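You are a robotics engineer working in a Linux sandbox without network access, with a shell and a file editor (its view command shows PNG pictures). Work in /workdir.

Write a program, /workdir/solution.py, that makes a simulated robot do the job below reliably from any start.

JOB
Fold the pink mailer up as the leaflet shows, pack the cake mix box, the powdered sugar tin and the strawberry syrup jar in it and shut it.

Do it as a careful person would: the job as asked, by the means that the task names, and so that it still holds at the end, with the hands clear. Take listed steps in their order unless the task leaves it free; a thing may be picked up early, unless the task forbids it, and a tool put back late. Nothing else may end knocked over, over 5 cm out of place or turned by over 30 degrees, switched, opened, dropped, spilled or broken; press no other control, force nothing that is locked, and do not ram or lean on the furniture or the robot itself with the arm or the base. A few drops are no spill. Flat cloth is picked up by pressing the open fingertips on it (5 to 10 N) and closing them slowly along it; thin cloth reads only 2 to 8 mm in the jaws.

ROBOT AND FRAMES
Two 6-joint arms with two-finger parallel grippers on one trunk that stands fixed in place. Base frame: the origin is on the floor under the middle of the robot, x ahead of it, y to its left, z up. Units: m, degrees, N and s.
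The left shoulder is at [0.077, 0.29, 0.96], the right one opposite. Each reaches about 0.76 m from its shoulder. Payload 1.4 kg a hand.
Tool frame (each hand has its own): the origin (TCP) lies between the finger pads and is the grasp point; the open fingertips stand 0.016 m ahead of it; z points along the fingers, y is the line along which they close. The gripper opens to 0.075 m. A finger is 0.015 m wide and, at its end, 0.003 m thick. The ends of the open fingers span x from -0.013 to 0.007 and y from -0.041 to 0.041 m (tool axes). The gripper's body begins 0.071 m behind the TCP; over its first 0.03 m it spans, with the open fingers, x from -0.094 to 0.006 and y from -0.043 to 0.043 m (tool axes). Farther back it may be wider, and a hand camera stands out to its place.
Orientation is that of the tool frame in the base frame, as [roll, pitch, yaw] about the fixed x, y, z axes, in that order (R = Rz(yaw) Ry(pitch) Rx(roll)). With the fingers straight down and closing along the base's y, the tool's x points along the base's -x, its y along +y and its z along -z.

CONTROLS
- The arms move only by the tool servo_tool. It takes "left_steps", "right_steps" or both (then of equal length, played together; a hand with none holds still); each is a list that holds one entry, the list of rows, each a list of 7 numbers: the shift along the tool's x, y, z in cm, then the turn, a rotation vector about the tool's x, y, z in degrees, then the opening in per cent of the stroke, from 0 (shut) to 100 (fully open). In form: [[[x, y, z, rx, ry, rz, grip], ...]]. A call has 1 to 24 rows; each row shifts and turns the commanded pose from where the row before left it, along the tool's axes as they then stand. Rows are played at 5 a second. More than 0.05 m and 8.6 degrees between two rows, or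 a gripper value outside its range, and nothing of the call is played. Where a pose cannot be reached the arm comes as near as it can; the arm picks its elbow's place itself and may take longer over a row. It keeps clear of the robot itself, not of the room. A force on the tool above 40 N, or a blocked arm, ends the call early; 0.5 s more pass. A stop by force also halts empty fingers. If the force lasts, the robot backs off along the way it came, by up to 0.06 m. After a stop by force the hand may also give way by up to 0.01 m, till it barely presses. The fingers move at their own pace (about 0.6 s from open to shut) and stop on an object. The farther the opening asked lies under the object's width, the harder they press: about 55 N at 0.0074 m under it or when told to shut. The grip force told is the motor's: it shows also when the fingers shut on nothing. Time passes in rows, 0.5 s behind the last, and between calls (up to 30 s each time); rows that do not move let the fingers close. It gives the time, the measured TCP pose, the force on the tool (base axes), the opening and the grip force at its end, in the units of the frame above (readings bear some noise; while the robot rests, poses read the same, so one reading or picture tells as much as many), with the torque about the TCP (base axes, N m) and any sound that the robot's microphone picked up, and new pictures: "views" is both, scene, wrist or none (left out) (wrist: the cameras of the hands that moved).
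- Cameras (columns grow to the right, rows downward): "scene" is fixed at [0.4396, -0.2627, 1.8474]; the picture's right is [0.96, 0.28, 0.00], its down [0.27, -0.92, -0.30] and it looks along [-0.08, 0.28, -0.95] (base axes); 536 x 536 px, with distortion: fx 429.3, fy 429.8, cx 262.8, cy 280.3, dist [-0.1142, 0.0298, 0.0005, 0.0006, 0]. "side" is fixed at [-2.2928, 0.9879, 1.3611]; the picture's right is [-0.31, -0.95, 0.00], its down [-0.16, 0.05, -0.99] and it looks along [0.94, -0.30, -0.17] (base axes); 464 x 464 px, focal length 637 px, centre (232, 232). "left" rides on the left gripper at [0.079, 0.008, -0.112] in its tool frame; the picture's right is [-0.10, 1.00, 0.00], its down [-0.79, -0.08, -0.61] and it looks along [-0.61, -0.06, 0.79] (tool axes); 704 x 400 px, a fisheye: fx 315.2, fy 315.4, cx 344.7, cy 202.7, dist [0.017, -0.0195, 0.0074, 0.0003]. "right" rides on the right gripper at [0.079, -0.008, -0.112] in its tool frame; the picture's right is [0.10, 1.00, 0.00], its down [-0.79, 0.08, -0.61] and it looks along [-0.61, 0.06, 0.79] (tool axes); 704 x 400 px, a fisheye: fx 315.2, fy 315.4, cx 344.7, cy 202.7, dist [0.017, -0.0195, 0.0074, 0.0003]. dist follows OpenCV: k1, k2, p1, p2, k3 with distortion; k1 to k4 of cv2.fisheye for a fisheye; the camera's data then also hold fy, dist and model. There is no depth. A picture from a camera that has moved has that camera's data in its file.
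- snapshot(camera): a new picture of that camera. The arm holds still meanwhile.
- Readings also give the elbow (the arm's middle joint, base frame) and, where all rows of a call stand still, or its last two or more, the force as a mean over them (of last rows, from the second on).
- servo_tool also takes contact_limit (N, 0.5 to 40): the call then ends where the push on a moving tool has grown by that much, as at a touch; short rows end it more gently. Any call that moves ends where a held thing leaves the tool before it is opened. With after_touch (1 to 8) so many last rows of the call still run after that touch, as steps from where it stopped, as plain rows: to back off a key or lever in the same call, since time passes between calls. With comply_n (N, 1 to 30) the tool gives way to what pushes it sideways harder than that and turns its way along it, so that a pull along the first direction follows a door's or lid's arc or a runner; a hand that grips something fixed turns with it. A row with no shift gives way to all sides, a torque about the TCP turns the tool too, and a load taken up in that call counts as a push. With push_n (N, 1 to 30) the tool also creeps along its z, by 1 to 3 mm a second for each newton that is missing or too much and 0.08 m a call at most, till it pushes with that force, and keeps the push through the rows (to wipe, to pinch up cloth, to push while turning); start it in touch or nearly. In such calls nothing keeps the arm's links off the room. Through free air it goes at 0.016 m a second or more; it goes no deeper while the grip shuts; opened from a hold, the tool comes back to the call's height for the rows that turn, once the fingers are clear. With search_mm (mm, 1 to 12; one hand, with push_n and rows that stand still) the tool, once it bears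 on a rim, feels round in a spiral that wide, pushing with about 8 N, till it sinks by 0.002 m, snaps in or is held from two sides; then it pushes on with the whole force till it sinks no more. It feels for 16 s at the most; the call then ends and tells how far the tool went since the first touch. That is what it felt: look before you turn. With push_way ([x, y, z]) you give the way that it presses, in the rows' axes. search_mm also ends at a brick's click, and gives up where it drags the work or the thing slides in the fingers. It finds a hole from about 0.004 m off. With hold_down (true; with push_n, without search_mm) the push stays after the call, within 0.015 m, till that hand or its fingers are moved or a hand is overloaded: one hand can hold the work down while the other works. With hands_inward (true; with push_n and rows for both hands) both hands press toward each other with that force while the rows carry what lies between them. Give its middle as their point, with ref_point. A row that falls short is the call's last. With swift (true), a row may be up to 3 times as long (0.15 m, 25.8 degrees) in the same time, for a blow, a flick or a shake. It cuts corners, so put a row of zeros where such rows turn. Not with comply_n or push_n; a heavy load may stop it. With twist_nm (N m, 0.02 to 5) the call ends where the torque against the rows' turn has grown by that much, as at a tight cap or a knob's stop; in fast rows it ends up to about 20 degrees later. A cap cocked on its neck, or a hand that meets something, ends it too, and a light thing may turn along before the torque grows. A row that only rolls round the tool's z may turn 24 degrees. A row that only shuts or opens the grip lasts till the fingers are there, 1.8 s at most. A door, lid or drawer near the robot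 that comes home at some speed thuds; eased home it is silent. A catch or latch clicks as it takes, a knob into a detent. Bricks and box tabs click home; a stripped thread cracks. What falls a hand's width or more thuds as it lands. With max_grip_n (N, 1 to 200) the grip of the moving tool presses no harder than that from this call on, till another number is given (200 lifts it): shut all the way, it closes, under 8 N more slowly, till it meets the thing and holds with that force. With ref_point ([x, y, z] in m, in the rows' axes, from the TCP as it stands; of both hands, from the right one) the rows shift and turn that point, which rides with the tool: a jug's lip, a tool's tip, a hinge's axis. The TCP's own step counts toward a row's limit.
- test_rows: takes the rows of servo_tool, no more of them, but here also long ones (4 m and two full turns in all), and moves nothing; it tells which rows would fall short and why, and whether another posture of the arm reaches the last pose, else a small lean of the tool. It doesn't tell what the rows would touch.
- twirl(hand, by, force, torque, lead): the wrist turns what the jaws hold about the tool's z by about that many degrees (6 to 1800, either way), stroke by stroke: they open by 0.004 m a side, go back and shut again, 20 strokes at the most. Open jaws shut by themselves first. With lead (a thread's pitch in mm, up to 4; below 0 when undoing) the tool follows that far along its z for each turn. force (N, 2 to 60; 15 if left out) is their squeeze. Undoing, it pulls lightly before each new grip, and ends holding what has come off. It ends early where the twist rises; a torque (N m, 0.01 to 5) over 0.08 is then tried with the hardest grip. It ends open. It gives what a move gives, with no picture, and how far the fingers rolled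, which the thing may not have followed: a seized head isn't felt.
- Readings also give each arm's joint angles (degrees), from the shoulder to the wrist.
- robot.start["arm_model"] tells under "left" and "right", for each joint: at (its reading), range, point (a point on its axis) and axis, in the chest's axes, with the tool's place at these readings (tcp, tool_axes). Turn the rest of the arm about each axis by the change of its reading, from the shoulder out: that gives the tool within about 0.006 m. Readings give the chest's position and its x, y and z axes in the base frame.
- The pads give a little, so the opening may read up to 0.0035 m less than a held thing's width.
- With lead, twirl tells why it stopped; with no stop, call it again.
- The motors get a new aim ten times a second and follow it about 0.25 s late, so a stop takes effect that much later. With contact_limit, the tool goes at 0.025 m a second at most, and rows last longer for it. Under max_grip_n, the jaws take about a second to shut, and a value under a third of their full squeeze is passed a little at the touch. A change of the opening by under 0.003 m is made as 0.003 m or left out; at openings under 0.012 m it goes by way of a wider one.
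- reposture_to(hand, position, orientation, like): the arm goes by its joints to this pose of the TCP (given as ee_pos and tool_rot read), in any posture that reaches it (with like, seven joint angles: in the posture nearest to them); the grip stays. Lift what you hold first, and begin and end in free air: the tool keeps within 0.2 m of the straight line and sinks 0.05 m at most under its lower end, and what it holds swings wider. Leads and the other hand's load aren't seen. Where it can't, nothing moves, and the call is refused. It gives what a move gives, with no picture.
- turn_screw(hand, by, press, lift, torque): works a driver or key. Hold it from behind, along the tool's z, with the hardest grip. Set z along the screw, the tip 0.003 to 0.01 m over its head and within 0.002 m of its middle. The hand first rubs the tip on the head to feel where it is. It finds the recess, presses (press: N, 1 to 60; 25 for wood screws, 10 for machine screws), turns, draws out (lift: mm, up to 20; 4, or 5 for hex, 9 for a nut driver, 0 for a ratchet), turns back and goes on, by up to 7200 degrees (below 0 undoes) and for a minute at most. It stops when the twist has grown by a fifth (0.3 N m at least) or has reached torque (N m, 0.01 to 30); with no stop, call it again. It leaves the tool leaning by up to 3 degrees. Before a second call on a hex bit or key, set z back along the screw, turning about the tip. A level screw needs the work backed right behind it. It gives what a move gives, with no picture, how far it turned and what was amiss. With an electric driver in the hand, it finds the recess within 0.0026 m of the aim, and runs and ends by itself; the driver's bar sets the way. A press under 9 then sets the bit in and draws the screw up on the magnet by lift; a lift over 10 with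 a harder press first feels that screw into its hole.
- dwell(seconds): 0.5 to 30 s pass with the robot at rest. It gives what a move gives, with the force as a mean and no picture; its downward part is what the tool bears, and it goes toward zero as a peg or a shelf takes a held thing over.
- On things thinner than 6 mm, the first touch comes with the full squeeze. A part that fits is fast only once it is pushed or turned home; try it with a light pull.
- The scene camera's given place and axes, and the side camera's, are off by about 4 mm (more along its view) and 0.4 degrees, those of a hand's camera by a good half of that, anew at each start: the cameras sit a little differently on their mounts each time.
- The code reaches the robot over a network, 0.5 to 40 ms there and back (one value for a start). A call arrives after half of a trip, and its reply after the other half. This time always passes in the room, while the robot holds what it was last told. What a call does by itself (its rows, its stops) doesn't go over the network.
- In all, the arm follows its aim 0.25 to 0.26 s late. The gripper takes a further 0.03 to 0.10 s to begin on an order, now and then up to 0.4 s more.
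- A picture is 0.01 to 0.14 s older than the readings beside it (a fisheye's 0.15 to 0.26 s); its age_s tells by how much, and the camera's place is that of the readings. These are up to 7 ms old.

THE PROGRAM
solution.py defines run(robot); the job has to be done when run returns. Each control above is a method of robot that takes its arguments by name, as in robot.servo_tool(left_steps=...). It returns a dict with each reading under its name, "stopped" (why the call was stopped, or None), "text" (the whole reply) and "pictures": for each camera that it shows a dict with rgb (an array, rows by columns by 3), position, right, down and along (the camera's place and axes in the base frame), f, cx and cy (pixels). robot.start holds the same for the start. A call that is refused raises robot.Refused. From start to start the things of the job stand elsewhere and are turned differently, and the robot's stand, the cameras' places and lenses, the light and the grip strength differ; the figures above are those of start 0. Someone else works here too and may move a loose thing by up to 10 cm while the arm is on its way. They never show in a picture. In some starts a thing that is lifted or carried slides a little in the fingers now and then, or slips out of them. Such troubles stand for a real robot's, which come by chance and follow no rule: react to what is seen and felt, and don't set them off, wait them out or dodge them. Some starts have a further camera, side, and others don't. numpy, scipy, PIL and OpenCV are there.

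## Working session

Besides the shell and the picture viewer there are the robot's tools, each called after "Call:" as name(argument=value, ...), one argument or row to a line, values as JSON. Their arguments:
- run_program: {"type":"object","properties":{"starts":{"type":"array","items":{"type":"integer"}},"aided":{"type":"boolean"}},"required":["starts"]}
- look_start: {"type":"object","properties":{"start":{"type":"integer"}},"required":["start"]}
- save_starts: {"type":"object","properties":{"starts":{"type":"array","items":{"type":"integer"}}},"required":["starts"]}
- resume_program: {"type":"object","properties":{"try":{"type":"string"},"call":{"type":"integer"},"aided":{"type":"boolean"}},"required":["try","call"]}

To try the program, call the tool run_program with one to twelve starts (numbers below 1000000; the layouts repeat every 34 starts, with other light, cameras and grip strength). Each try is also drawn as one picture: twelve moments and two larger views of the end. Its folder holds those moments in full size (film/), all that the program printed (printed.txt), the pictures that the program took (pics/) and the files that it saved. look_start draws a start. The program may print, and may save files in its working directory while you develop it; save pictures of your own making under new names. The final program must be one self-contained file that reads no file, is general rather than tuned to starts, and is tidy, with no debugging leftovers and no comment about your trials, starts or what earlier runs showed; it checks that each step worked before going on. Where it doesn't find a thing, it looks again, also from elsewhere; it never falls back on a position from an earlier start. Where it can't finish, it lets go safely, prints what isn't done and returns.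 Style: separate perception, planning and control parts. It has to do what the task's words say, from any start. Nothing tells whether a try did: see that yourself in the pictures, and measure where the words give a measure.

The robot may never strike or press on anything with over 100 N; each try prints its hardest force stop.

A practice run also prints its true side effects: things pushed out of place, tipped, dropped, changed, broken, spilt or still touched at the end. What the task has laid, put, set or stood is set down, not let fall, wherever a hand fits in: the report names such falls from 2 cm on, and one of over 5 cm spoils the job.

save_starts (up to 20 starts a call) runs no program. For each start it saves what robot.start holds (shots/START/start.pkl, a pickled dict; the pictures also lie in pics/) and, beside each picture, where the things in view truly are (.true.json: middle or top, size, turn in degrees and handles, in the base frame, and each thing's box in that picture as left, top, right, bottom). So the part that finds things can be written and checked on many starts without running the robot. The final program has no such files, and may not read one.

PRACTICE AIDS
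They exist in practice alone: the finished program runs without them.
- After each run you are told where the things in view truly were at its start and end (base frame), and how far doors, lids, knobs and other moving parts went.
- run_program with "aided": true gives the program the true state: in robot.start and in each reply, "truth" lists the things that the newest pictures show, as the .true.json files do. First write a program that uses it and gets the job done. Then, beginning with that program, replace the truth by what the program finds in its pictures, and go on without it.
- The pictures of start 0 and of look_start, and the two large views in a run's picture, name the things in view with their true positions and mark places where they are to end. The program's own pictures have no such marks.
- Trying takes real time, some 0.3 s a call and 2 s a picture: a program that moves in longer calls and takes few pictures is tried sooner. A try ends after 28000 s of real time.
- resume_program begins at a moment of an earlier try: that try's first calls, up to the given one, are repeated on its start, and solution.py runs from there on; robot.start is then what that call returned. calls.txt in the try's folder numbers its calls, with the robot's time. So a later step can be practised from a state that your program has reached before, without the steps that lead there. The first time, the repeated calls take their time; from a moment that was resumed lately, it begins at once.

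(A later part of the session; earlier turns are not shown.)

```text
truly, parts that move: pink mailer front wall turns from 90 (shut) to 0 (open) degrees: 0 at the start, 0 to 152.6 on the way, 89.3 at the end; pink mailer left outer wall turns from 90 (shut) to 0 (open) degrees: 0 at the start, 0 to 90.4 on the way, 89.6 at the end; pink mailer back wall turns from 90 (shut) to 0 (open) degrees: -0 at the start, -0 to 92 on the way, 91 at the end; pink mailer left front ear turns from 90 (shut) to 0 (open) degrees: -0 at the start, -37.1 to 172 on the way, 89.6 at the end; pink mailer left wall top turns from 90 (shut) to 0 (open) degrees: 0 at the start, -1.6 to 98.2 on the way, 93.6 at the end; pink mailer left back ear turns from 90 (shut) to 0 (open) degrees: 0 at the start, 0 to 165.5 on the way, 89.6 at the end; pink mailer left inner wall turns from 90 (shut) to 0 (open) degrees: 0 at the start, 0 to 109.9 on the way, 85.9 at the end; pink mailer right outer wall turns from 90 (shut) to 0 (open) degrees: 0 at the start, -0.1 to 90.4 on the way, 89.7 at the end

start 282: the program ran to its end; ended at 1016 s after 1043 calls; force stops 0; side effects: none; picture: runs/096_start282/film.png
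truly, at the start (base frame, m): pink mailer middle [0.36, 0.146, 0.741], turned -73.0 degrees; cake mix box middle [0.542, -0.156, 0.766], turned 54.0 degrees; pink mailer inside top [0.364, 0.147, 0.743], turned -73.0 degrees; powdered sugar tin middle [0.603, -0.224, 0.766], turned 39.0 degrees; strawberry syrup jar middle [0.686, -0.253, 0.773], turned 51.0 degrees; pink mailer front wall middle [0.262, 0.116, 0.741], turned to 0.0 degrees (shut 90.0, open 0.0); pink mailer right front ear middle [0.302, -0.013, 0.741], turned to -0.0 degrees (shut 90.0, open 0.0); pink mailer left front ear middle [0.223, 0.245, 0.741], turned to -0.0 degrees (shut 90.0, open 0.0); pink mailer right outer wall middle [0.402, 0.007, 0.741], turned to 0.0 degrees (shut 90.0, open 0.0); pink mailer left outer wall middle [0.317, 0.285, 0.741], turned to 0.0 degrees (shut 90.0, open 0.0); pink mailer back wall middle [0.459, 0.176, 0.741], turned to -0.0 degrees (shut 90.0, open 0.0); pink mailer right wall top middle [0.414, -0.031, 0.741], turned to 0.0 degrees (shut 90.0, open 0.0); pink mailer left wall top middle [0.306, 0.323, 0.741], turned to 0.0 degrees (shut 90.0, open 0.0); pink mailer right back ear middle [0.497, 0.047, 0.741], turned to 0.0 degrees (shut 90.0, open 0.0); pink mailer left back ear middle [0.418, 0.305, 0.741], turned to 0.0 degrees (shut 90.0, open 0.0); pink mailer right inner wall middle [0.426, -0.068, 0.741], turned to 0.0 degrees (shut 90.0, open 0.0)
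truly, at the end (base frame, m): pink mailer middle [0.383, 0.101, 0.741], turned -88.0 degrees; cake mix box middle [0.386, 0.129, 0.757], turned 1.0 degrees; pink mailer inside top [0.387, 0.101, 0.743], turned -88.0 degrees; powdered sugar tin middle [0.413, 0.059, 0.757], turned -6.0 degrees; strawberry syrup jar middle [0.354, 0.058, 0.764], turned 22.0 degrees; pink mailer left wall top middle [0.379, 0.206, 0.815], turned to 82.8 degrees (shut 90.0, open 0.0); pink mailer left front ear middle [0.342, 0.204, 0.777], turned to 89.6 degrees (shut 90.0, open 0.0); pink mailer left outer wall middle [0.379, 0.209, 0.778], turned to 89.7 degrees (shut 90.0, open 0.0); pink mailer left lid wing middle [0.38, 0.197, 0.785], turned to 90.7 degrees (shut 90.0, open 0.0); pink mailer left inner wall middle [0.379, 0.202, 0.779], turned to 96.6 degrees (shut 90.0, open 0.0); pink mailer left back ear middle [0.415, 0.207, 0.776], turned to 89.6 degrees (shut 90.0, open 0.0); pink mailer lid middle [0.383, 0.101, 0.812], turned to 91.0 degrees (shut 90.0, open 0.0); pink mailer front wall middle [0.316, 0.098, 0.778], turned to 89.3 degrees (shut 90.0, open 0.0); pink mailer tuck flap middle [0.319, 0.098, 0.777], turned to 88.7 degrees (shut 90.0, open 0.0); pink mailer back wall middle [0.449, 0.103, 0.778], turned to 91.0 degrees (shut 90.0, open 0.0); pink mailer right wall top middle [0.387, -0.004, 0.815], turned to 76.8 degrees (shut 90.0, open 0.0)
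truly, parts that move: pink mailer front wall turns from 90 (shut) to 0 (open) degrees: 0 at the start, 0 to 154.7 on the way, 89.3 at the end; pink mailer right front ear turns from 90 (shut) to 0 (open) degrees: -0 at the start, -42.3 to 172 on the way, 89.6 at the end; pink mailer left front ear turns from 90 (shut) to 0 (open) degrees: -0 at the start, -42.3 to 171.9 on the way, 89.6 at the end; pink mailer right outer wall turns from 90 (shut) to 0 (open) degrees: 0 at the start, -0.2 to 90.4 on the way, 89.8 at the end; pink mailer left outer wall turns from 90 (shut) to 0 (open) degrees: 0 at the start, 0 to 90.4 on the way, 89.7 at the end; pink mailer back wall turns from 90 (shut) to 0 (open) degrees: -0 at the start, -0.3 to 92 on the way, 91 at the end; pink mailer right wall top turns from 90 (shut) to 0 (open) degrees: 0 at the start, -0.3 to 80.9 on the way, 76.8 at the end; pink mailer left wall top turns from 90 (shut) to 0 (open) degrees: 0 at the start, -0.2 to 98.2 on the way, 82.8 at the end

start 272: the program ran to its end; ended at 1103 s after 1101 calls; force stops 0; side effects: none; picture: runs/096_start272/film.png
truly, at the start (base frame, m): pink mailer middle [0.259, 0.184, 0.741], turned -20.0 degrees; cake mix box middle [0.602, -0.23, 0.766], turned -155.0 degrees; pink mailer inside top [0.26, 0.188, 0.743], turned -20.0 degrees; powdered sugar tin middle [0.583, -0.141, 0.766], turned -170.0 degrees; strawberry syrup jar middle [0.524, -0.075, 0.773], turned -158.0 degrees; pink mailer right outer wall middle [0.395, 0.134, 0.741], turned to 0.0 degrees (shut 90.0, open 0.0); pink mailer right back ear middle [0.421, 0.233, 0.741], turned to 0.0 degrees (shut 90.0, open 0.0); pink mailer right wall top middle [0.433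, 0.12, 0.741], turned to 0.0 degrees (shut 90.0, open 0.0); pink mailer back wall middle [0.295, 0.281, 0.741], turned to -0.0 degrees (shut 90.0, open 0.0); pink mailer right inner wall middle [0.469, 0.107, 0.741], turned to 0.0 degrees (shut 90.0, open 0.0); pink mailer right front ear middle [0.351, 0.042, 0.741], turned to -0.0 degrees (shut 90.0, open 0.0); pink mailer front wall middle [0.224, 0.088, 0.741], turned to 0.0 degrees (shut 90.0, open 0.0); pink mailer right lid wing middle [0.447, 0.334, 0.741], turned to 0.0 degrees (shut 90.0, open 0.0); pink mailer lid middle [0.329, 0.376, 0.741], turned to 0.0 degrees (shut 90.0, open 0.0); pink mailer left outer wall middle [0.123, 0.234, 0.741], turned to 0.0 degrees (shut 90.0, open 0.0); pink mailer left back ear middle [0.167, 0.326, 0.741], turned to 0.0 degrees (shut 90.0, open 0.0)
truly, at the end (base frame, m): pink mailer middle [0.377, 0.03, 0.741], turned -89.0 degrees; cake mix box middle [0.377, 0.064, 0.757], turned -177.0 degrees; pink mailer inside top [0.381, 0.03, 0.743], turned -89.0 degrees; powdered sugar tin middle [0.406, -0.003, 0.757], turned 172.0 degrees; strawberry syrup jar middle [0.345, -0.01, 0.764], turned -170.0 degrees; pink mailer left wall top middle [0.375, 0.135, 0.814], turned to 92.8 degrees (shut 90.0, open 0.0); pink mailer left outer wall middle [0.375, 0.139, 0.778], turned to 89.6 degrees (shut 90.0, open 0.0); pink mailer left lid wing middle [0.376, 0.127, 0.785], turned to 90.0 degrees (shut 90.0, open 0.0); pink mailer left inner wall middle [0.375, 0.132, 0.778], turned to 86.6 degrees (shut 90.0, open 0.0); mailer leaflet middle [0.578, 0.512, 0.873], turned -51.0 degrees; pink mailer right wall top middle [0.379, -0.075, 0.815], turned to 79.8 degrees (shut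 90.0, open 0.0); pink mailer right front ear middle [0.342, -0.075, 0.777], turned to 89.6 degrees (shut 90.0, open 0.0); pink mailer lid middle [0.377, 0.03, 0.812], turned to 91.0 degrees (shut 90.0, open 0.0); pink mailer right outer wall middle [0.379, -0.078, 0.778], turned to 89.7 degrees (shut 90.0, open 0.0); pink mailer front wall middle [0.31, 0.029, 0.778], turned to 89.3 degrees (shut 90.0, open 0.0); pink mailer tuck flap middle [0.313, 0.029, 0.777], turned to 88.7 degrees (shut 90.0, open 0.0)
truly, parts that move: pink mailer right outer wall turns from 90 (shut) to 0 (open) degrees: 0 at the start, -0.1 to 90.4 on the way, 89.7 at the end; pink mailer right back ear turns from 90 (shut) to 0 (open) degrees: 0 at the start, 0 to 166.3 on the way, 89.6 at the end; pink mailer right wall top turns from 90 (shut) to 0 (open) degrees: 0 at the start, -3 to 98.9 on the way, 79.8 at the end; pink mailer back wall turns from 90 (shut) to 0 (open) degrees: -0 at the start, -0.1 to 92 on the way, 91 at the end; pink mailer right inner wall turns from 90 (shut) to 0 (open) degrees: 0 at the start, 0 to 109.6 on the way, 99.5 at the end; pink mailer right front ear turns from 90 (shut) to 0 (open) degrees: -0 at the start, -48 to 172 on the way, 89.6 at the end; pink mailer front wall turns from 90 (shut) to 0 (open) degrees: 0 at the start, 0 to 156.5 on the way, 89.3 at the end; pink mailer right lid wing turns from 90 (shut) to 0 (open) degrees: 0 at the start, 0 to 166.1 on the way, 89.2 at the end

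start 283: the program ran to its end; ended at 913 s after 876 calls; force stops 0; side effects: none; picture: runs/096_start283/film.png
truly, at the start (base frame, m): pink mailer middle [0.367, 0.161, 0.741], turned -62.0 degrees; cake mix box middle [0.375, -0.173, 0.766], turned 85.0 degrees; pink mailer inside top [0.37, 0.163, 0.743], turned -62.0 degrees; powdered sugar tin middle [0.462, -0.2, 0.766], turned 70.0 degrees; strawberry syrup jar middle [0.549, -0.182, 0.773], turned 82.0 degrees; pink mailer front wall middle [0.276, 0.113, 0.741], turned to 0.0 degrees (shut 90.0, open 0.0); pink mailer right front ear middle [0.34, -0.006, 0.741], turned to -0.0 degrees (shut 90.0, open 0.0); pink mailer right outer wall middle [0.434, 0.033, 0.741], turned to 0.0 degrees (shut 90.0, open 0.0); pink mailer right wall top middle [0.453, -0.002, 0.741], turned to 0.0 degrees (shut 90.0, open 0.0); pink mailer left front ear middle [0.214, 0.233, 0.741], turned to -0.0 degrees (shut 90.0, open 0.0); pink mailer back wall middle [0.458, 0.209, 0.741], turned to -0.0 degrees (shut 90.0, open 0.0); pink mailer left outer wall middle [0.299, 0.29, 0.741], turned to 0.0 degrees (shut 90.0, open 0.0); pink mailer right inner wall middle [0.471, -0.037, 0.741], turned to 0.0 degrees (shut 90.0, open 0.0); pink mailer right back ear middle [0.52, 0.089, 0.741], turned to 0.0 degrees (shut 90.0, open 0.0); small goods board middle [0.459, -0.185, 0.746], turned 82.0 degrees; pink mailer left wall top middle [0.281, 0.325, 0.741], turned to 0.0 degrees (shut 90.0, open 0.0)
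truly, at the end (base frame, m): pink mailer middle [0.37, 0.098, 0.741], turned -88.0 degrees; cake mix box middle [0.369, 0.132, 0.757], turned 3.0 degrees; pink mailer inside top [0.374, 0.099, 0.743], turned -88.0 degrees; powdered sugar tin middle [0.402, 0.068, 0.757], turned 71.0 degrees; strawberry syrup jar middle [0.344, 0.059, 0.764], turned 5.0 degrees; pink mailer left wall top middle [0.366, 0.204, 0.814], turned to 93.2 degrees (shut 90.0, open 0.0); pink mailer left front ear middle [0.329, 0.202, 0.777], turned to 89.6 degrees (shut 90.0, open 0.0); pink mailer left outer wall middle [0.366, 0.207, 0.778], turned to 89.6 degrees (shut 90.0, open 0.0); pink mailer left lid wing middle [0.367, 0.195, 0.785], turned to 91.2 degrees (shut 90.0, open 0.0); pink mailer left inner wall middle [0.366, 0.2, 0.778], turned to 86.2 degrees (shut 90.0, open 0.0); pink mailer left back ear middle [0.401, 0.205, 0.776], turned to 89.6 degrees (shut 90.0, open 0.0); pink mailer lid middle [0.37, 0.098, 0.812], turned to 91.0 degrees (shut 90.0, open 0.0); pink mailer front wall middle [0.303, 0.096, 0.778], turned to 89.3 degrees (shut 90.0, open 0.0); pink mailer tuck flap middle [0.306, 0.096, 0.777], turned to 88.7 degrees (shut 90.0, open 0.0); small goods board middle [0.459, -0.185, 0.746], turned 82.0 degrees; pink mailer back wall middle [0.436, 0.101, 0.778], turned to 91.0 degrees (shut 90.0, open 0.0)
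truly, parts that move: pink mailer front wall turns from 90 (shut) to 0 (open) degrees: 0 at the start, 0 to 148.5 on the way, 89.3 at the end; pink mailer right front ear turns from 90 (shut) to 0 (open) degrees: -0 at the start, -24.9 to 172 on the way, 89.6 at the end; pink mailer right outer wall turns from 90 (shut) to 0 (open) degrees: 0 at the start, 0 to 90.4 on the way, 89.7 at the end; pink mailer right wall top turns from 90 (shut) to 0 (open) degrees: 0 at the start, -0.3 to 81.9 on the way, 79.2 at the end; pink mailer left front ear turns from 90 (shut) to 0 (open) degrees: -0 at the start, -24.9 to 172 on the way, 89.6 at the end; pink mailer back wall turns from 90 (shut) to 0 (open) degrees: -0 at the start, -0.3 to 92 on the way, 91 at the end; pink mailer left outer wall turns from 90 (shut) to 0 (open) degrees: 0 at the start, 0 to 90.3 on the way, 89.6 at the end; pink mailer right inner wall turns from 90 (shut) to 0 (open) degrees: 0 at the start, 0 to 123.1 on the way, 100.1 at the end

start 284: the program ran to its end; ended at 996 s after 994 calls; force stops 0; side effects: none; picture: runs/096_start284/film.png
truly, at the start (base frame, m): pink mailer middle [0.308, 0.157, 0.741], turned -114.0 degrees; cake mix box middle [0.571, -0.21, 0.766], turned -106.0 degrees; pink mailer inside top [0.312, 0.156, 0.743], turned -114.0 degrees; powdered sugar tin middle [0.491, -0.166, 0.766], turned -121.0 degrees; strawberry syrup jar middle [0.403, -0.167, 0.773], turned -109.0 degrees; pink mailer back wall middle [0.403, 0.115, 0.741], turned to -0.0 degrees (shut 90.0, open 0.0); pink mailer right outer wall middle [0.249, 0.025, 0.741], turned to 0.0 degrees (shut 90.0, open 0.0); pink mailer right back ear middle [0.346, -0.008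, 0.741], turned to 0.0 degrees (shut 90.0, open 0.0); pink mailer right inner wall middle [0.217, -0.048, 0.741], turned to 0.0 degrees (shut 90.0, open 0.0); pink mailer front wall middle [0.214, 0.199, 0.741], turned to 0.0 degrees (shut 90.0, open 0.0); pink mailer right wall top middle [0.233, -0.012, 0.741], turned to 0.0 degrees (shut 90.0, open 0.0); pink mailer right front ear middle [0.161, 0.075, 0.741], turned to -0.0 degrees (shut 90.0, open 0.0); pink mailer right lid wing middle [0.445, -0.04, 0.741], turned to 0.0 degrees (shut 90.0, open 0.0); pink mailer lid middle [0.495, 0.074, 0.741], turned to 0.0 degrees (shut 90.0, open 0.0); pink mailer left outer wall middle [0.367, 0.29, 0.741], turned to 0.0 degrees (shut 90.0, open 0.0); pink mailer left back ear middle [0.456, 0.239, 0.741], turned to 0.0 degrees (shut 90.0, open 0.0)
truly, at the end (base frame, m): pink mailer middle [0.375, 0.1, 0.741], turned -86.0 degrees; cake mix box middle [0.375, 0.13, 0.757], turned -176.0 degrees; pink mailer inside top [0.379, 0.1, 0.743], turned -86.0 degrees; powdered sugar tin middle [0.404, 0.065, 0.757], turned -108.0 degrees; strawberry syrup jar middle [0.345, 0.062, 0.764], turned -174.0 degrees; pink mailer left wall top middle [0.368, 0.205, 0.814], turned to 93.7 degrees (shut 90.0, open 0.0); pink mailer left front ear middle [0.331, 0.202, 0.777], turned to 89.6 degrees (shut 90.0, open 0.0); pink mailer left outer wall middle [0.368, 0.208, 0.778], turned to 89.6 degrees (shut 90.0, open 0.0); pink mailer left lid wing middle [0.369, 0.196, 0.785], turned to 90.5 degrees (shut 90.0, open 0.0); pink mailer left inner wall middle [0.368, 0.201, 0.778], turned to 85.8 degrees (shut 90.0, open 0.0); pink mailer left back ear middle [0.404, 0.207, 0.776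], turned to 89.6 degrees (shut 90.0, open 0.0); pink mailer lid middle [0.375, 0.1, 0.812], turned to 91.0 degrees (shut 90.0, open 0.0); pink mailer front wall middle [0.308, 0.096, 0.778], turned to 89.3 degrees (shut 90.0, open 0.0); pink mailer tuck flap middle [0.311, 0.096, 0.777], turned to 88.7 degrees (shut 90.0, open 0.0); small goods board middle [0.491, -0.183, 0.746], turned -109.0 degrees; pink mailer back wall middle [0.44, 0.104, 0.778], turned to 91.0 degrees (shut 90.0, open 0.0)
truly, parts that move: pink mailer back wall turns from 90 (shut) to 0 (open) degrees: -0 at the start, -0.1 to 92 on the way, 91 at the end; pink mailer right outer wall turns from 90 (shut) to 0 (open) degrees: 0 at the start, 0 to 90.4 on the way, 89.6 at the end; pink mailer right back ear turns from 90 (shut) to 0 (open) degrees: 0 at the start, 0 to 167.4 on the way, 89.6 at the end; pink mailer right inner wall turns from 90 (shut) to 0 (open) degrees: 0 at the start, 0 to 110.1 on the way, 87.2 at the end; pink mailer front wall turns from 90 (shut) to 0 (open) degrees: 0 at the start, 0 to 156 on the way, 89.3 at the end; pink mailer right wall top turns from 90 (shut) to 0 (open) degrees: 0 at the start, -0.2 to 98.5 on the way, 92.2 at the end; pink mailer right front ear turns from 90 (shut) to 0 (open) degrees: -0 at the start, -58.3 to 172 on the way, 89.6 at the end; pink mailer right lid wing turns from 90 (shut) to 0 (open) degrees: 0 at the start, 0 to 170.5 on the way, 89.6 at the end

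start 287: the program ran to its end; ended at 1176 s after 1198 calls; force stops 1, the hardest at 51 N; side effects: none; picture: runs/096_start287/film.png
truly, at the start (base frame, m): pink mailer middle [0.286, -0.096, 0.741], turned -125.0 degrees; cake mix box middle [0.467, -0.642, 0.766], turned -139.0 degrees; pink mailer inside top [0.29, -0.098, 0.743], turned -125.0 degrees; powdered sugar tin middle [0.424, -0.562, 0.766], turned -154.0 degrees; strawberry syrup jar middle [0.349, -0.515, 0.773], turned -142.0 degrees; pink mailer front wall middle [0.202, -0.037, 0.741], turned to 0.0 degrees (shut 90.0, open 0.0); pink mailer left front ear middle [0.28, 0.073, 0.741], turned to -0.0 degrees (shut 90.0, open 0.0); pink mailer left outer wall middle [0.369, 0.023, 0.741], turned to 0.0 degrees (shut 90.0, open 0.0); pink mailer left wall top middle [0.392, 0.056, 0.741], turned to 0.0 degrees (shut 90.0, open 0.0); pink mailer back wall middle [0.371, -0.155, 0.741], turned to -0.0 degrees (shut 90.0, open 0.0); pink mailer left back ear middle [0.447, -0.043, 0.741], turned to 0.0 degrees (shut 90.0, open 0.0); pink mailer left inner wall middle [0.414, 0.088, 0.741], turned to 0.0 degrees (shut 90.0, open 0.0); pink mailer right front ear middle [0.126, -0.148, 0.741], turned to -0.0 degrees (shut 90.0, open 0.0); pink mailer right outer wall middle [0.203, -0.215, 0.741], turned to 0.0 degrees (shut 90.0, open 0.0); pink mailer right back ear middle [0.293, -0.265, 0.741], turned to 0.0 degrees (shut 90.0, open 0.0); pink mailer right wall top middle [0.181, -0.247, 0.741], turned to 0.0 degrees (shut 90.0, open 0.0)
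truly, at the end (base frame, m): pink mailer middle [0.385, -0.089, 0.741], turned -96.0 degrees; cake mix box middle [0.395, -0.057, 0.757], turned -5.0 degrees; pink mailer inside top [0.389, -0.089, 0.743], turned -96.0 degrees; powdered sugar tin middle [0.414, -0.121, 0.757], turned 163.0 degrees; strawberry syrup jar middle [0.35, -0.121, 0.764], turned 173.0 degrees; pink mailer right wall top middle [0.374, -0.193, 0.815], turned to 84.1 degrees (shut 90.0, open 0.0); pink mailer right outer wall middle [0.374, -0.197, 0.778], turned to 89.7 degrees (shut 90.0, open 0.0); pink mailer right lid wing middle [0.375, -0.185, 0.785], turned to 90.6 degrees (shut 90.0, open 0.0); pink mailer right inner wall middle [0.374, -0.19, 0.779], turned to 95.3 degrees (shut 90.0, open 0.0); small goods board middle [0.414, -0.576, 0.746], turned -142.0 degrees; dish towel middle [0.531, 0.448, 0.769], its own corners [[0.631, 0.373, 0.741], [0.493, 0.446, 0.741], [0.379, 0.434, 0.747], [0.629, 0.44, 0.786]], 16% lying open; pink mailer lid middle [0.385, -0.089, 0.812], turned to 91.0 degrees (shut 90.0, open 0.0); pink mailer front wall middle [0.319, -0.082, 0.778], turned to 89.3 degrees (shut 90.0, open 0.0); pink mailer tuck flap middle [0.322, -0.082, 0.777], turned to 88.7 degrees (shut 90.0, open 0.0); pink mailer back wall middle [0.451, -0.096, 0.778], turned to 91.0 degrees (shut 90.0, open 0.0); pink mailer left wall top middle [0.397, 0.016, 0.815], turned to 84.2 degrees (shut 90.0, open 0.0)
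truly, parts that move: pink mailer front wall turns from 90 (shut) to 0 (open) degrees: 0 at the start, 0 to 153.1 on the way, 89.3 at the end; pink mailer left front ear turns from 90 (shut) to 0 (open) degrees: -0 at the start, -47.6 to 172 on the way, 89.6 at the end; pink mailer left outer wall turns from 90 (shut) to 0 (open) degrees: 0 at the start, 0 to 90.4 on the way, 89.7 at the end; pink mailer left wall top turns from 90 (shut) to 0 (open) degrees: 0 at the start, -0.2 to 98.9 on the way, 84.2 at the end; pink mailer back wall turns from 90 (shut) to 0 (open) degrees: -0 at the start, -0 to 91.1 on the way, 91 at the end; pink mailer left back ear turns from 90 (shut) to 0 (open) degrees: 0 at the start, 0 to 169.5 on the way, 89.6 at the end; pink mailer left inner wall turns from 90 (shut) to 0 (open) degrees: 0 at the start, 0 to 109.9 on the way, 95.2 at the end; pink mailer right front ear turns from 90 (shut) to 0 (open) degrees: -0 at the start, -47.6 to 170.2 on the way, 89.6 at the end

start 288: the program ran to its end; ended at 906 s after 911 calls; force stops 0; side effects: none; picture: runs/096_start288/film.png
truly, at the start (base frame, m): pink mailer middle [0.349, 0.125, 0.741], turned -63.0 degrees; cake mix box middle [0.541, -0.138, 0.766], turned 56.0 degrees; pink mailer inside top [0.353, 0.127, 0.743], turned -63.0 degrees; powdered sugar tin middle [0.604, -0.204, 0.766], turned 41.0 degrees; strawberry syrup jar middle [0.688, -0.231, 0.773], turned 53.0 degrees; pink mailer front wall middle [0.258, 0.078, 0.741], turned to 0.0 degrees (shut 90.0, open 0.0); pink mailer right front ear middle [0.321, -0.042, 0.741], turned to -0.0 degrees (shut 90.0, open 0.0); pink mailer right inner wall middle [0.452, -0.074, 0.741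], turned to 0.0 degrees (shut 90.0, open 0.0); pink mailer left outer wall middle [0.283, 0.254, 0.741], turned to 0.0 degrees (shut 90.0, open 0.0); pink mailer right wall top middle [0.434, -0.039, 0.741], turned to 0.0 degrees (shut 90.0, open 0.0); pink mailer left front ear middle [0.197, 0.199, 0.741], turned to -0.0 degrees (shut 90.0, open 0.0); pink mailer back wall middle [0.441, 0.172, 0.741], turned to -0.0 degrees (shut 90.0, open 0.0); pink mailer right outer wall middle [0.416, -0.004, 0.741], turned to 0.0 degrees (shut 90.0, open 0.0); pink mailer left wall top middle [0.265, 0.289, 0.741], turned to 0.0 degrees (shut 90.0, open 0.0); pink mailer left back ear middle [0.378, 0.292, 0.741], turned to 0.0 degrees (shut 90.0, open 0.0); pink mailer right back ear middle [0.502, 0.052, 0.741], turned to 0.0 degrees (shut 90.0, open 0.0)
truly, at the end (base frame, m): pink mailer middle [0.383, 0.101, 0.741], turned -86.0 degrees; cake mix box middle [0.381, 0.138, 0.757], turned 4.0 degrees; pink mailer inside top [0.387, 0.101, 0.743], turned -86.0 degrees; powdered sugar tin middle [0.415, 0.069, 0.757], turned -7.0 degrees; strawberry syrup jar middle [0.354, 0.063, 0.764], turned 46.0 degrees; pink mailer left wall top middle [0.374, 0.206, 0.815], turned to 79.9 degrees (shut 90.0, open 0.0); pink mailer left front ear middle [0.338, 0.203, 0.777], turned to 89.6 degrees (shut 90.0, open 0.0); pink mailer left outer wall middle [0.374, 0.209, 0.778], turned to 89.7 degrees (shut 90.0, open 0.0); pink mailer left inner wall middle [0.375, 0.202, 0.78], turned to 99.5 degrees (shut 90.0, open 0.0); pink mailer left lid wing middle [0.376, 0.197, 0.785], turned to 91.7 degrees (shut 90.0, open 0.0); pink mailer left back ear middle [0.41, 0.209, 0.776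], turned to 89.6 degrees (shut 90.0, open 0.0); pink mailer lid middle [0.383, 0.101, 0.812], turned to 91.0 degrees (shut 90.0, open 0.0); pink mailer front wall middle [0.316, 0.096, 0.778], turned to 89.3 degrees (shut 90.0, open 0.0); pink mailer tuck flap middle [0.319, 0.096, 0.777], turned to 88.7 degrees (shut 90.0, open 0.0); pink mailer back wall middle [0.448, 0.106, 0.778], turned to 91.0 degrees (shut 90.0, open 0.0); dish towel middle [0.094, 0.727, 0.769], its own corners [[0.218, 0.745, 0.741], [0.069, 0.699, 0.741], [-0.003, 0.611, 0.747], [0.17, 0.791, 0.786]], 16% lying open
truly, parts that move: pink mailer front wall turns from 90 (shut) to 0 (open) degrees: 0 at the start, 0 to 158.5 on the way, 89.3 at the end; pink mailer right front ear turns from 90 (shut) to 0 (open) degrees: -0 at the start, -66.1 to 172 on the way, 89.6 at the end; pink mailer right inner wall turns from 90 (shut) to 0 (open) degrees: 0 at the start, 0 to 134.9 on the way, 102.2 at the end; pink mailer left outer wall turns from 90 (shut) to 0 (open) degrees: 0 at the start, 0 to 90.3 on the way, 89.7 at the end; pink mailer right wall top turns from 90 (shut) to 0 (open) degrees: 0 at the start, -0.2 to 79.5 on the way, 77.1 at the end; pink mailer left front ear turns from 90 (shut) to 0 (open) degrees: -0 at the start, -66.1 to 169.1 on the way, 89.6 at the end; pink mailer back wall turns from 90 (shut) to 0 (open) degrees: -0 at the start, -0.1 to 91.9 on the way, 91 at the end; pink mailer right outer wall turns from 90 (shut) to 0 (open) degrees: 0 at the start, -0.3 to 90.4 on the way, 89.8 at the end

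start 290: the program ran to its end; ended at 913 s after 924 calls; force stops 0; side effects: none; picture: runs/096_start290/film.png
truly, at the start (base frame, m): pink mailer middle [0.355, 0.195, 0.741], turned -121.0 degrees; cake mix box middle [0.533, -0.245, 0.766], turned -105.0 degrees; pink mailer inside top [0.358, 0.193, 0.743], turned -121.0 degrees; powdered sugar tin middle [0.452, -0.203, 0.766], turned -120.0 degrees; strawberry syrup jar middle [0.364, -0.205, 0.773], turned -108.0 degrees; pink mailer right outer wall middle [0.281, 0.07, 0.741], turned to 0.0 degrees (shut 90.0, open 0.0); pink mailer right wall top middle [0.261, 0.036, 0.741], turned to 0.0 degrees (shut 90.0, open 0.0); pink mailer right back ear middle [0.374, 0.027, 0.741], turned to 0.0 degrees (shut 90.0, open 0.0); pink mailer right inner wall middle [0.241, 0.002, 0.741], turned to 0.0 degrees (shut 90.0, open 0.0); pink mailer right front ear middle [0.198, 0.13, 0.741], turned to -0.0 degrees (shut 90.0, open 0.0); pink mailer back wall middle [0.444, 0.142, 0.741], turned to -0.0 degrees (shut 90.0, open 0.0); pink mailer front wall middle [0.266, 0.247, 0.741], turned to 0.0 degrees (shut 90.0, open 0.0); small goods board middle [0.452, -0.219, 0.746], turned -108.0 degrees; pink mailer right lid wing middle [0.468, -0.017, 0.741], turned to 0.0 degrees (shut 90.0, open 0.0); pink mailer lid middle [0.531, 0.09, 0.741], turned to 0.0 degrees (shut 90.0, open 0.0); pink mailer left outer wall middle [0.429, 0.319, 0.741], turned to 0.0 degrees (shut 90.0, open 0.0)
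truly, at the end (base frame, m): pink mailer middle [0.374, 0.096, 0.741], turned -88.0 degrees; cake mix box middle [0.374, 0.127, 0.757], turned -177.0 degrees; pink mailer inside top [0.378, 0.097, 0.743], turned -88.0 degrees; powdered sugar tin middle [0.403, 0.063, 0.757], turned 172.0 degrees; strawberry syrup jar middle [0.343, 0.055, 0.764], turned -177.0 degrees; pink mailer left wall top middle [0.37, 0.202, 0.814], turned to 93.2 degrees (shut 90.0, open 0.0); pink mailer left front ear middle [0.333, 0.2, 0.777], turned to 89.6 degrees (shut 90.0, open 0.0); pink mailer left outer wall middle [0.37, 0.205, 0.778], turned to 89.6 degrees (shut 90.0, open 0.0); pink mailer left lid wing middle [0.371, 0.193, 0.785], turned to 90.3 degrees (shut 90.0, open 0.0); pink mailer left inner wall middle [0.37, 0.198, 0.778], turned to 86.3 degrees (shut 90.0, open 0.0); pink mailer left back ear middle [0.406, 0.203, 0.776], turned to 89.6 degrees (shut 90.0, open 0.0); small goods board middle [0.452, -0.219, 0.746], turned -108.0 degrees; pink mailer lid middle [0.374, 0.096, 0.812], turned to 91.0 degrees (shut 90.0, open 0.0); pink mailer front wall middle [0.307, 0.094, 0.778], turned to 89.3 degrees (shut 90.0, open 0.0); pink mailer tuck flap middle [0.31, 0.094, 0.777], turned to 88.7 degrees (shut 90.0, open 0.0); pink mailer back wall middle [0.44, 0.099, 0.778], turned to 91.0 degrees (shut 90.0, open 0.0)
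truly, parts that move: pink mailer right outer wall turns from 90 (shut) to 0 (open) degrees: 0 at the start, 0 to 90.4 on the way, 89.6 at the end; pink mailer right wall top turns from 90 (shut) to 0 (open) degrees: 0 at the start, -0.9 to 90.8 on the way, 87.8 at the end; pink mailer right back ear turns from 90 (shut) to 0 (open) degrees: 0 at the start, 0 to 168.3 on the way, 89.6 at the end; pink mailer right inner wall turns from 90 (shut) to 0 (open) degrees: 0 at the start, 0 to 131.4 on the way, 91.6 at the end; pink mailer right front ear turns from 90 (shut) to 0 (open) degrees: -0 at the start, -43.4 to 170.1 on the way, 89.6 at the end; pink mailer back wall turns from 90 (shut) to 0 (open) degrees: -0 at the start, -0.1 to 92 on the way, 91 at the end; pink mailer front wall turns from 90 (shut) to 0 (open) degrees: 0 at the start, 0 to 155.5 on the way, 89.3 at the end; pink mailer right lid wing turns from 90 (shut) to 0 (open) degrees: 0 at the start, 0 to 167.3 on the way, 89.2 at the end

start 292: the program ran to its end; ended at 1112 s after 1199 calls; force stops 0; side effects: none; picture: runs/096_start292/film.png
truly, at the start (base frame, m): pink mailer middle [0.35, 0.194, 0.741], turned -33.0 degrees; cake mix box middle [0.698, -0.182, 0.766], turned -167.0 degrees; pink mailer inside top [0.352, 0.198, 0.743], turned -33.0 degrees; powdered sugar tin middle [0.697, -0.091, 0.766], turned 178.0 degrees; strawberry syrup jar middle [0.653, -0.014, 0.773], turned -170.0 degrees; pink mailer front wall middle [0.293, 0.109, 0.741], turned to 0.0 degrees (shut 90.0, open 0.0); pink mailer left front ear middle [0.181, 0.184, 0.741], turned to -0.0 degrees (shut 90.0, open 0.0); pink mailer left outer wall middle [0.229, 0.274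, 0.741], turned to 0.0 degrees (shut 90.0, open 0.0); pink mailer left wall top middle [0.196, 0.296, 0.741], turned to 0.0 degrees (shut 90.0, open 0.0); pink mailer back wall middle [0.407, 0.28, 0.741], turned to -0.0 degrees (shut 90.0, open 0.0); pink mailer left back ear middle [0.294, 0.354, 0.741], turned to 0.0 degrees (shut 90.0, open 0.0); pink mailer right front ear middle [0.407, 0.035, 0.741], turned to -0.0 degrees (shut 90.0, open 0.0); pink mailer left inner wall middle [0.163, 0.318, 0.741], turned to 0.0 degrees (shut 90.0, open 0.0); pink mailer right outer wall middle [0.471, 0.114, 0.741], turned to 0.0 degrees (shut 90.0, open 0.0); pink mailer right wall top middle [0.504, 0.092, 0.741], turned to 0.0 degrees (shut 90.0, open 0.0); pink mailer right back ear middle [0.519, 0.205, 0.741], turned to 0.0 degrees (shut 90.0, open 0.0)
truly, at the end (base frame, m): pink mailer middle [0.391, 0.119, 0.741], turned -92.0 degrees; cake mix box middle [0.394, 0.153, 0.757], turned 179.0 degrees; pink mailer inside top [0.395, 0.119, 0.743], turned -92.0 degrees; powdered sugar tin middle [0.416, 0.087, 0.757], turned 168.0 degrees; strawberry syrup jar middle [0.359, 0.081, 0.764], turned 159.0 degrees; pink mailer left wall top middle [0.395, 0.224, 0.815], turned to 81.1 degrees (shut 90.0, open 0.0); pink mailer left front ear middle [0.358, 0.226, 0.777], turned to 89.6 degrees (shut 90.0, open 0.0); pink mailer left outer wall middle [0.395, 0.228, 0.778], turned to 89.7 degrees (shut 90.0, open 0.0); pink mailer left lid wing middle [0.395, 0.216, 0.785], turned to 90.7 degrees (shut 90.0, open 0.0); pink mailer left inner wall middle [0.395, 0.22, 0.78], turned to 98.2 degrees (shut 90.0, open 0.0); pink mailer left back ear middle [0.43, 0.223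, 0.776], turned to 89.6 degrees (shut 90.0, open 0.0); pink mailer front wall middle [0.324, 0.122, 0.778], turned to 89.3 degrees (shut 90.0, open 0.0); pink mailer tuck flap middle [0.327, 0.122, 0.777], turned to 88.7 degrees (shut 90.0, open 0.0); pink mailer lid middle [0.391, 0.119, 0.812], turned to 91.0 degrees (shut 90.0, open 0.0); pink mailer back wall middle [0.457, 0.117, 0.778], turned to 91.0 degrees (shut 90.0, open 0.0); pink mailer right wall top middle [0.387, 0.014, 0.814], turned to 92.5 degrees (shut 90.0, open 0.0)
truly, parts that move: pink mailer front wall turns from 90 (shut) to 0 (open) degrees: 0 at the start, 0 to 154.1 on the way, 89.3 at the end; pink mailer left front ear turns from 90 (shut) to 0 (open) degrees: -0 at the start, -49.1 to 169.7 on the way, 89.6 at the end; pink mailer left outer wall turns from 90 (shut) to 0 (open) degrees: 0 at the start, 0 to 90.3 on the way, 89.7 at the end; pink mailer left wall top turns from 90 (shut) to 0 (open) degrees: 0 at the start, -1.2 to 98.2 on the way, 81.1 at the end; pink mailer back wall turns from 90 (shut) to 0 (open) degrees: -0 at the start, -0 to 92 on the way, 91 at the end; pink mailer left back ear turns from 90 (shut) to 0 (open) degrees: 0 at the start, 0 to 163.6 on the way, 89.6 at the end; pink mailer right front ear turns from 90 (shut) to 0 (open) degrees: -0 at the start, -49.1 to 172 on the way, 89.6 at the end; pink mailer left inner wall turns from 90 (shut) to 0 (open) degrees: 0 at the start, 0 to 110.5 on the way, 98.2 at the end

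start 293: the program ran to its end; ended at 915 s after 950 calls; force stops 0; side effects: none; picture: runs/096_start293/film.png
truly, at the start (base frame, m): pink mailer middle [0.426, 0.128, 0.741], turned -39.0 degrees; cake mix box middle [0.564, -0.183, 0.766], turned 57.0 degrees; pink mailer inside top [0.428, 0.131, 0.743], turned -39.0 degrees; powdered sugar tin middle [0.628, -0.248, 0.766], turned 42.0 degrees; strawberry syrup jar middle [0.712, -0.273, 0.773], turned 54.0 degrees; pink mailer left front ear middle [0.257, 0.135, 0.741], turned to -0.0 degrees (shut 90.0, open 0.0); pink mailer left outer wall middle [0.313, 0.22, 0.741], turned to 0.0 degrees (shut 90.0, open 0.0); pink mailer front wall middle [0.361, 0.049, 0.741], turned to 0.0 degrees (shut 90.0, open 0.0); pink mailer left wall top middle [0.282, 0.245, 0.741], turned to 0.0 degrees (shut 90.0, open 0.0); pink mailer left inner wall middle [0.252, 0.27, 0.741], turned to 0.0 degrees (shut 90.0, open 0.0); pink mailer left back ear middle [0.385, 0.292, 0.741], turned to 0.0 degrees (shut 90.0, open 0.0); pink mailer back wall middle [0.491, 0.208, 0.741], turned to -0.0 degrees (shut 90.0, open 0.0); pink mailer right front ear middle [0.467, -0.036, 0.741], turned to -0.0 degrees (shut 90.0, open 0.0); pink mailer right outer wall middle [0.539, 0.037, 0.741], turned to 0.0 degrees (shut 90.0, open 0.0); pink mailer left lid wing middle [0.459, 0.366, 0.741], turned to 0.0 degrees (shut 90.0, open 0.0); pink mailer right wall top middle [0.569, 0.012, 0.741], turned to 0.0 degrees (shut 90.0, open 0.0)
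truly, at the end (base frame, m): pink mailer middle [0.4, 0.089, 0.741], turned -89.0 degrees; cake mix box middle [0.399, 0.123, 0.757], turned 2.0 degrees; pink mailer inside top [0.404, 0.089, 0.743], turned -89.0 degrees; powdered sugar tin middle [0.437, 0.055, 0.757], turned 90.0 degrees; strawberry syrup jar middle [0.375, 0.053, 0.764], turned 44.0 degrees; pink mailer left wall top middle [0.398, 0.195, 0.814], turned to 93.6 degrees (shut 90.0, open 0.0); pink mailer left outer wall middle [0.398, 0.198, 0.778], turned to 89.6 degrees (shut 90.0, open 0.0); pink mailer left lid wing middle [0.399, 0.186, 0.785], turned to 91.7 degrees (shut 90.0, open 0.0); pink mailer left inner wall middle [0.398, 0.191, 0.778], turned to 85.8 degrees (shut 90.0, open 0.0); pink mailer left back ear middle [0.434, 0.195, 0.776], turned to 89.6 degrees (shut 90.0, open 0.0); pink mailer front wall middle [0.333, 0.088, 0.778], turned to 89.3 degrees (shut 90.0, open 0.0); pink mailer tuck flap middle [0.336, 0.088, 0.777], turned to 88.7 degrees (shut 90.0, open 0.0); pink mailer lid middle [0.4, 0.089, 0.812], turned to 90.9 degrees (shut 90.0, open 0.0); dish towel middle [0.129, 0.692, 0.769], its own corners [[0.254, 0.71, 0.741], [0.104, 0.664, 0.741], [0.032, 0.575, 0.747], [0.205, 0.756, 0.786]], 16% lying open; pink mailer back wall middle [0.466, 0.091, 0.778], turned to 91.0 degrees (shut 90.0, open 0.0)
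truly, parts that move: pink mailer left front ear turns from 90 (shut) to 0 (open) degrees: -0 at the start, -37.6 to 170.6 on the way, 89.6 at the end; pink mailer left outer wall turns from 90 (shut) to 0 (open) degrees: 0 at the start, 0 to 90.3 on the way, 89.6 at the end; pink mailer front wall turns from 90 (shut) to 0 (open) degrees: 0 at the start, 0 to 152.4 on the way, 89.3 at the end; pink mailer left wall top turns from 90 (shut) to 0 (open) degrees: 0 at the start, -0.3 to 98.1 on the way, 93.6 at the end; pink mailer left inner wall turns from 90 (shut) to 0 (open) degrees: 0 at the start, 0 to 107.7 on the way, 85.8 at the end; pink mailer left back ear turns from 90 (shut) to 0 (open) degrees: 0 at the start, 0 to 160.7 on the way, 89.6 at the end; pink mailer back wall turns from 90 (shut) to 0 (open) degrees: -0 at the start, -0.1 to 92 on the way, 91 at the end; pink mailer right front ear turns from 90 (shut) to 0 (open) degrees: -0 at the start, -37.6 to 172 on the way, 89.6 at the end
```

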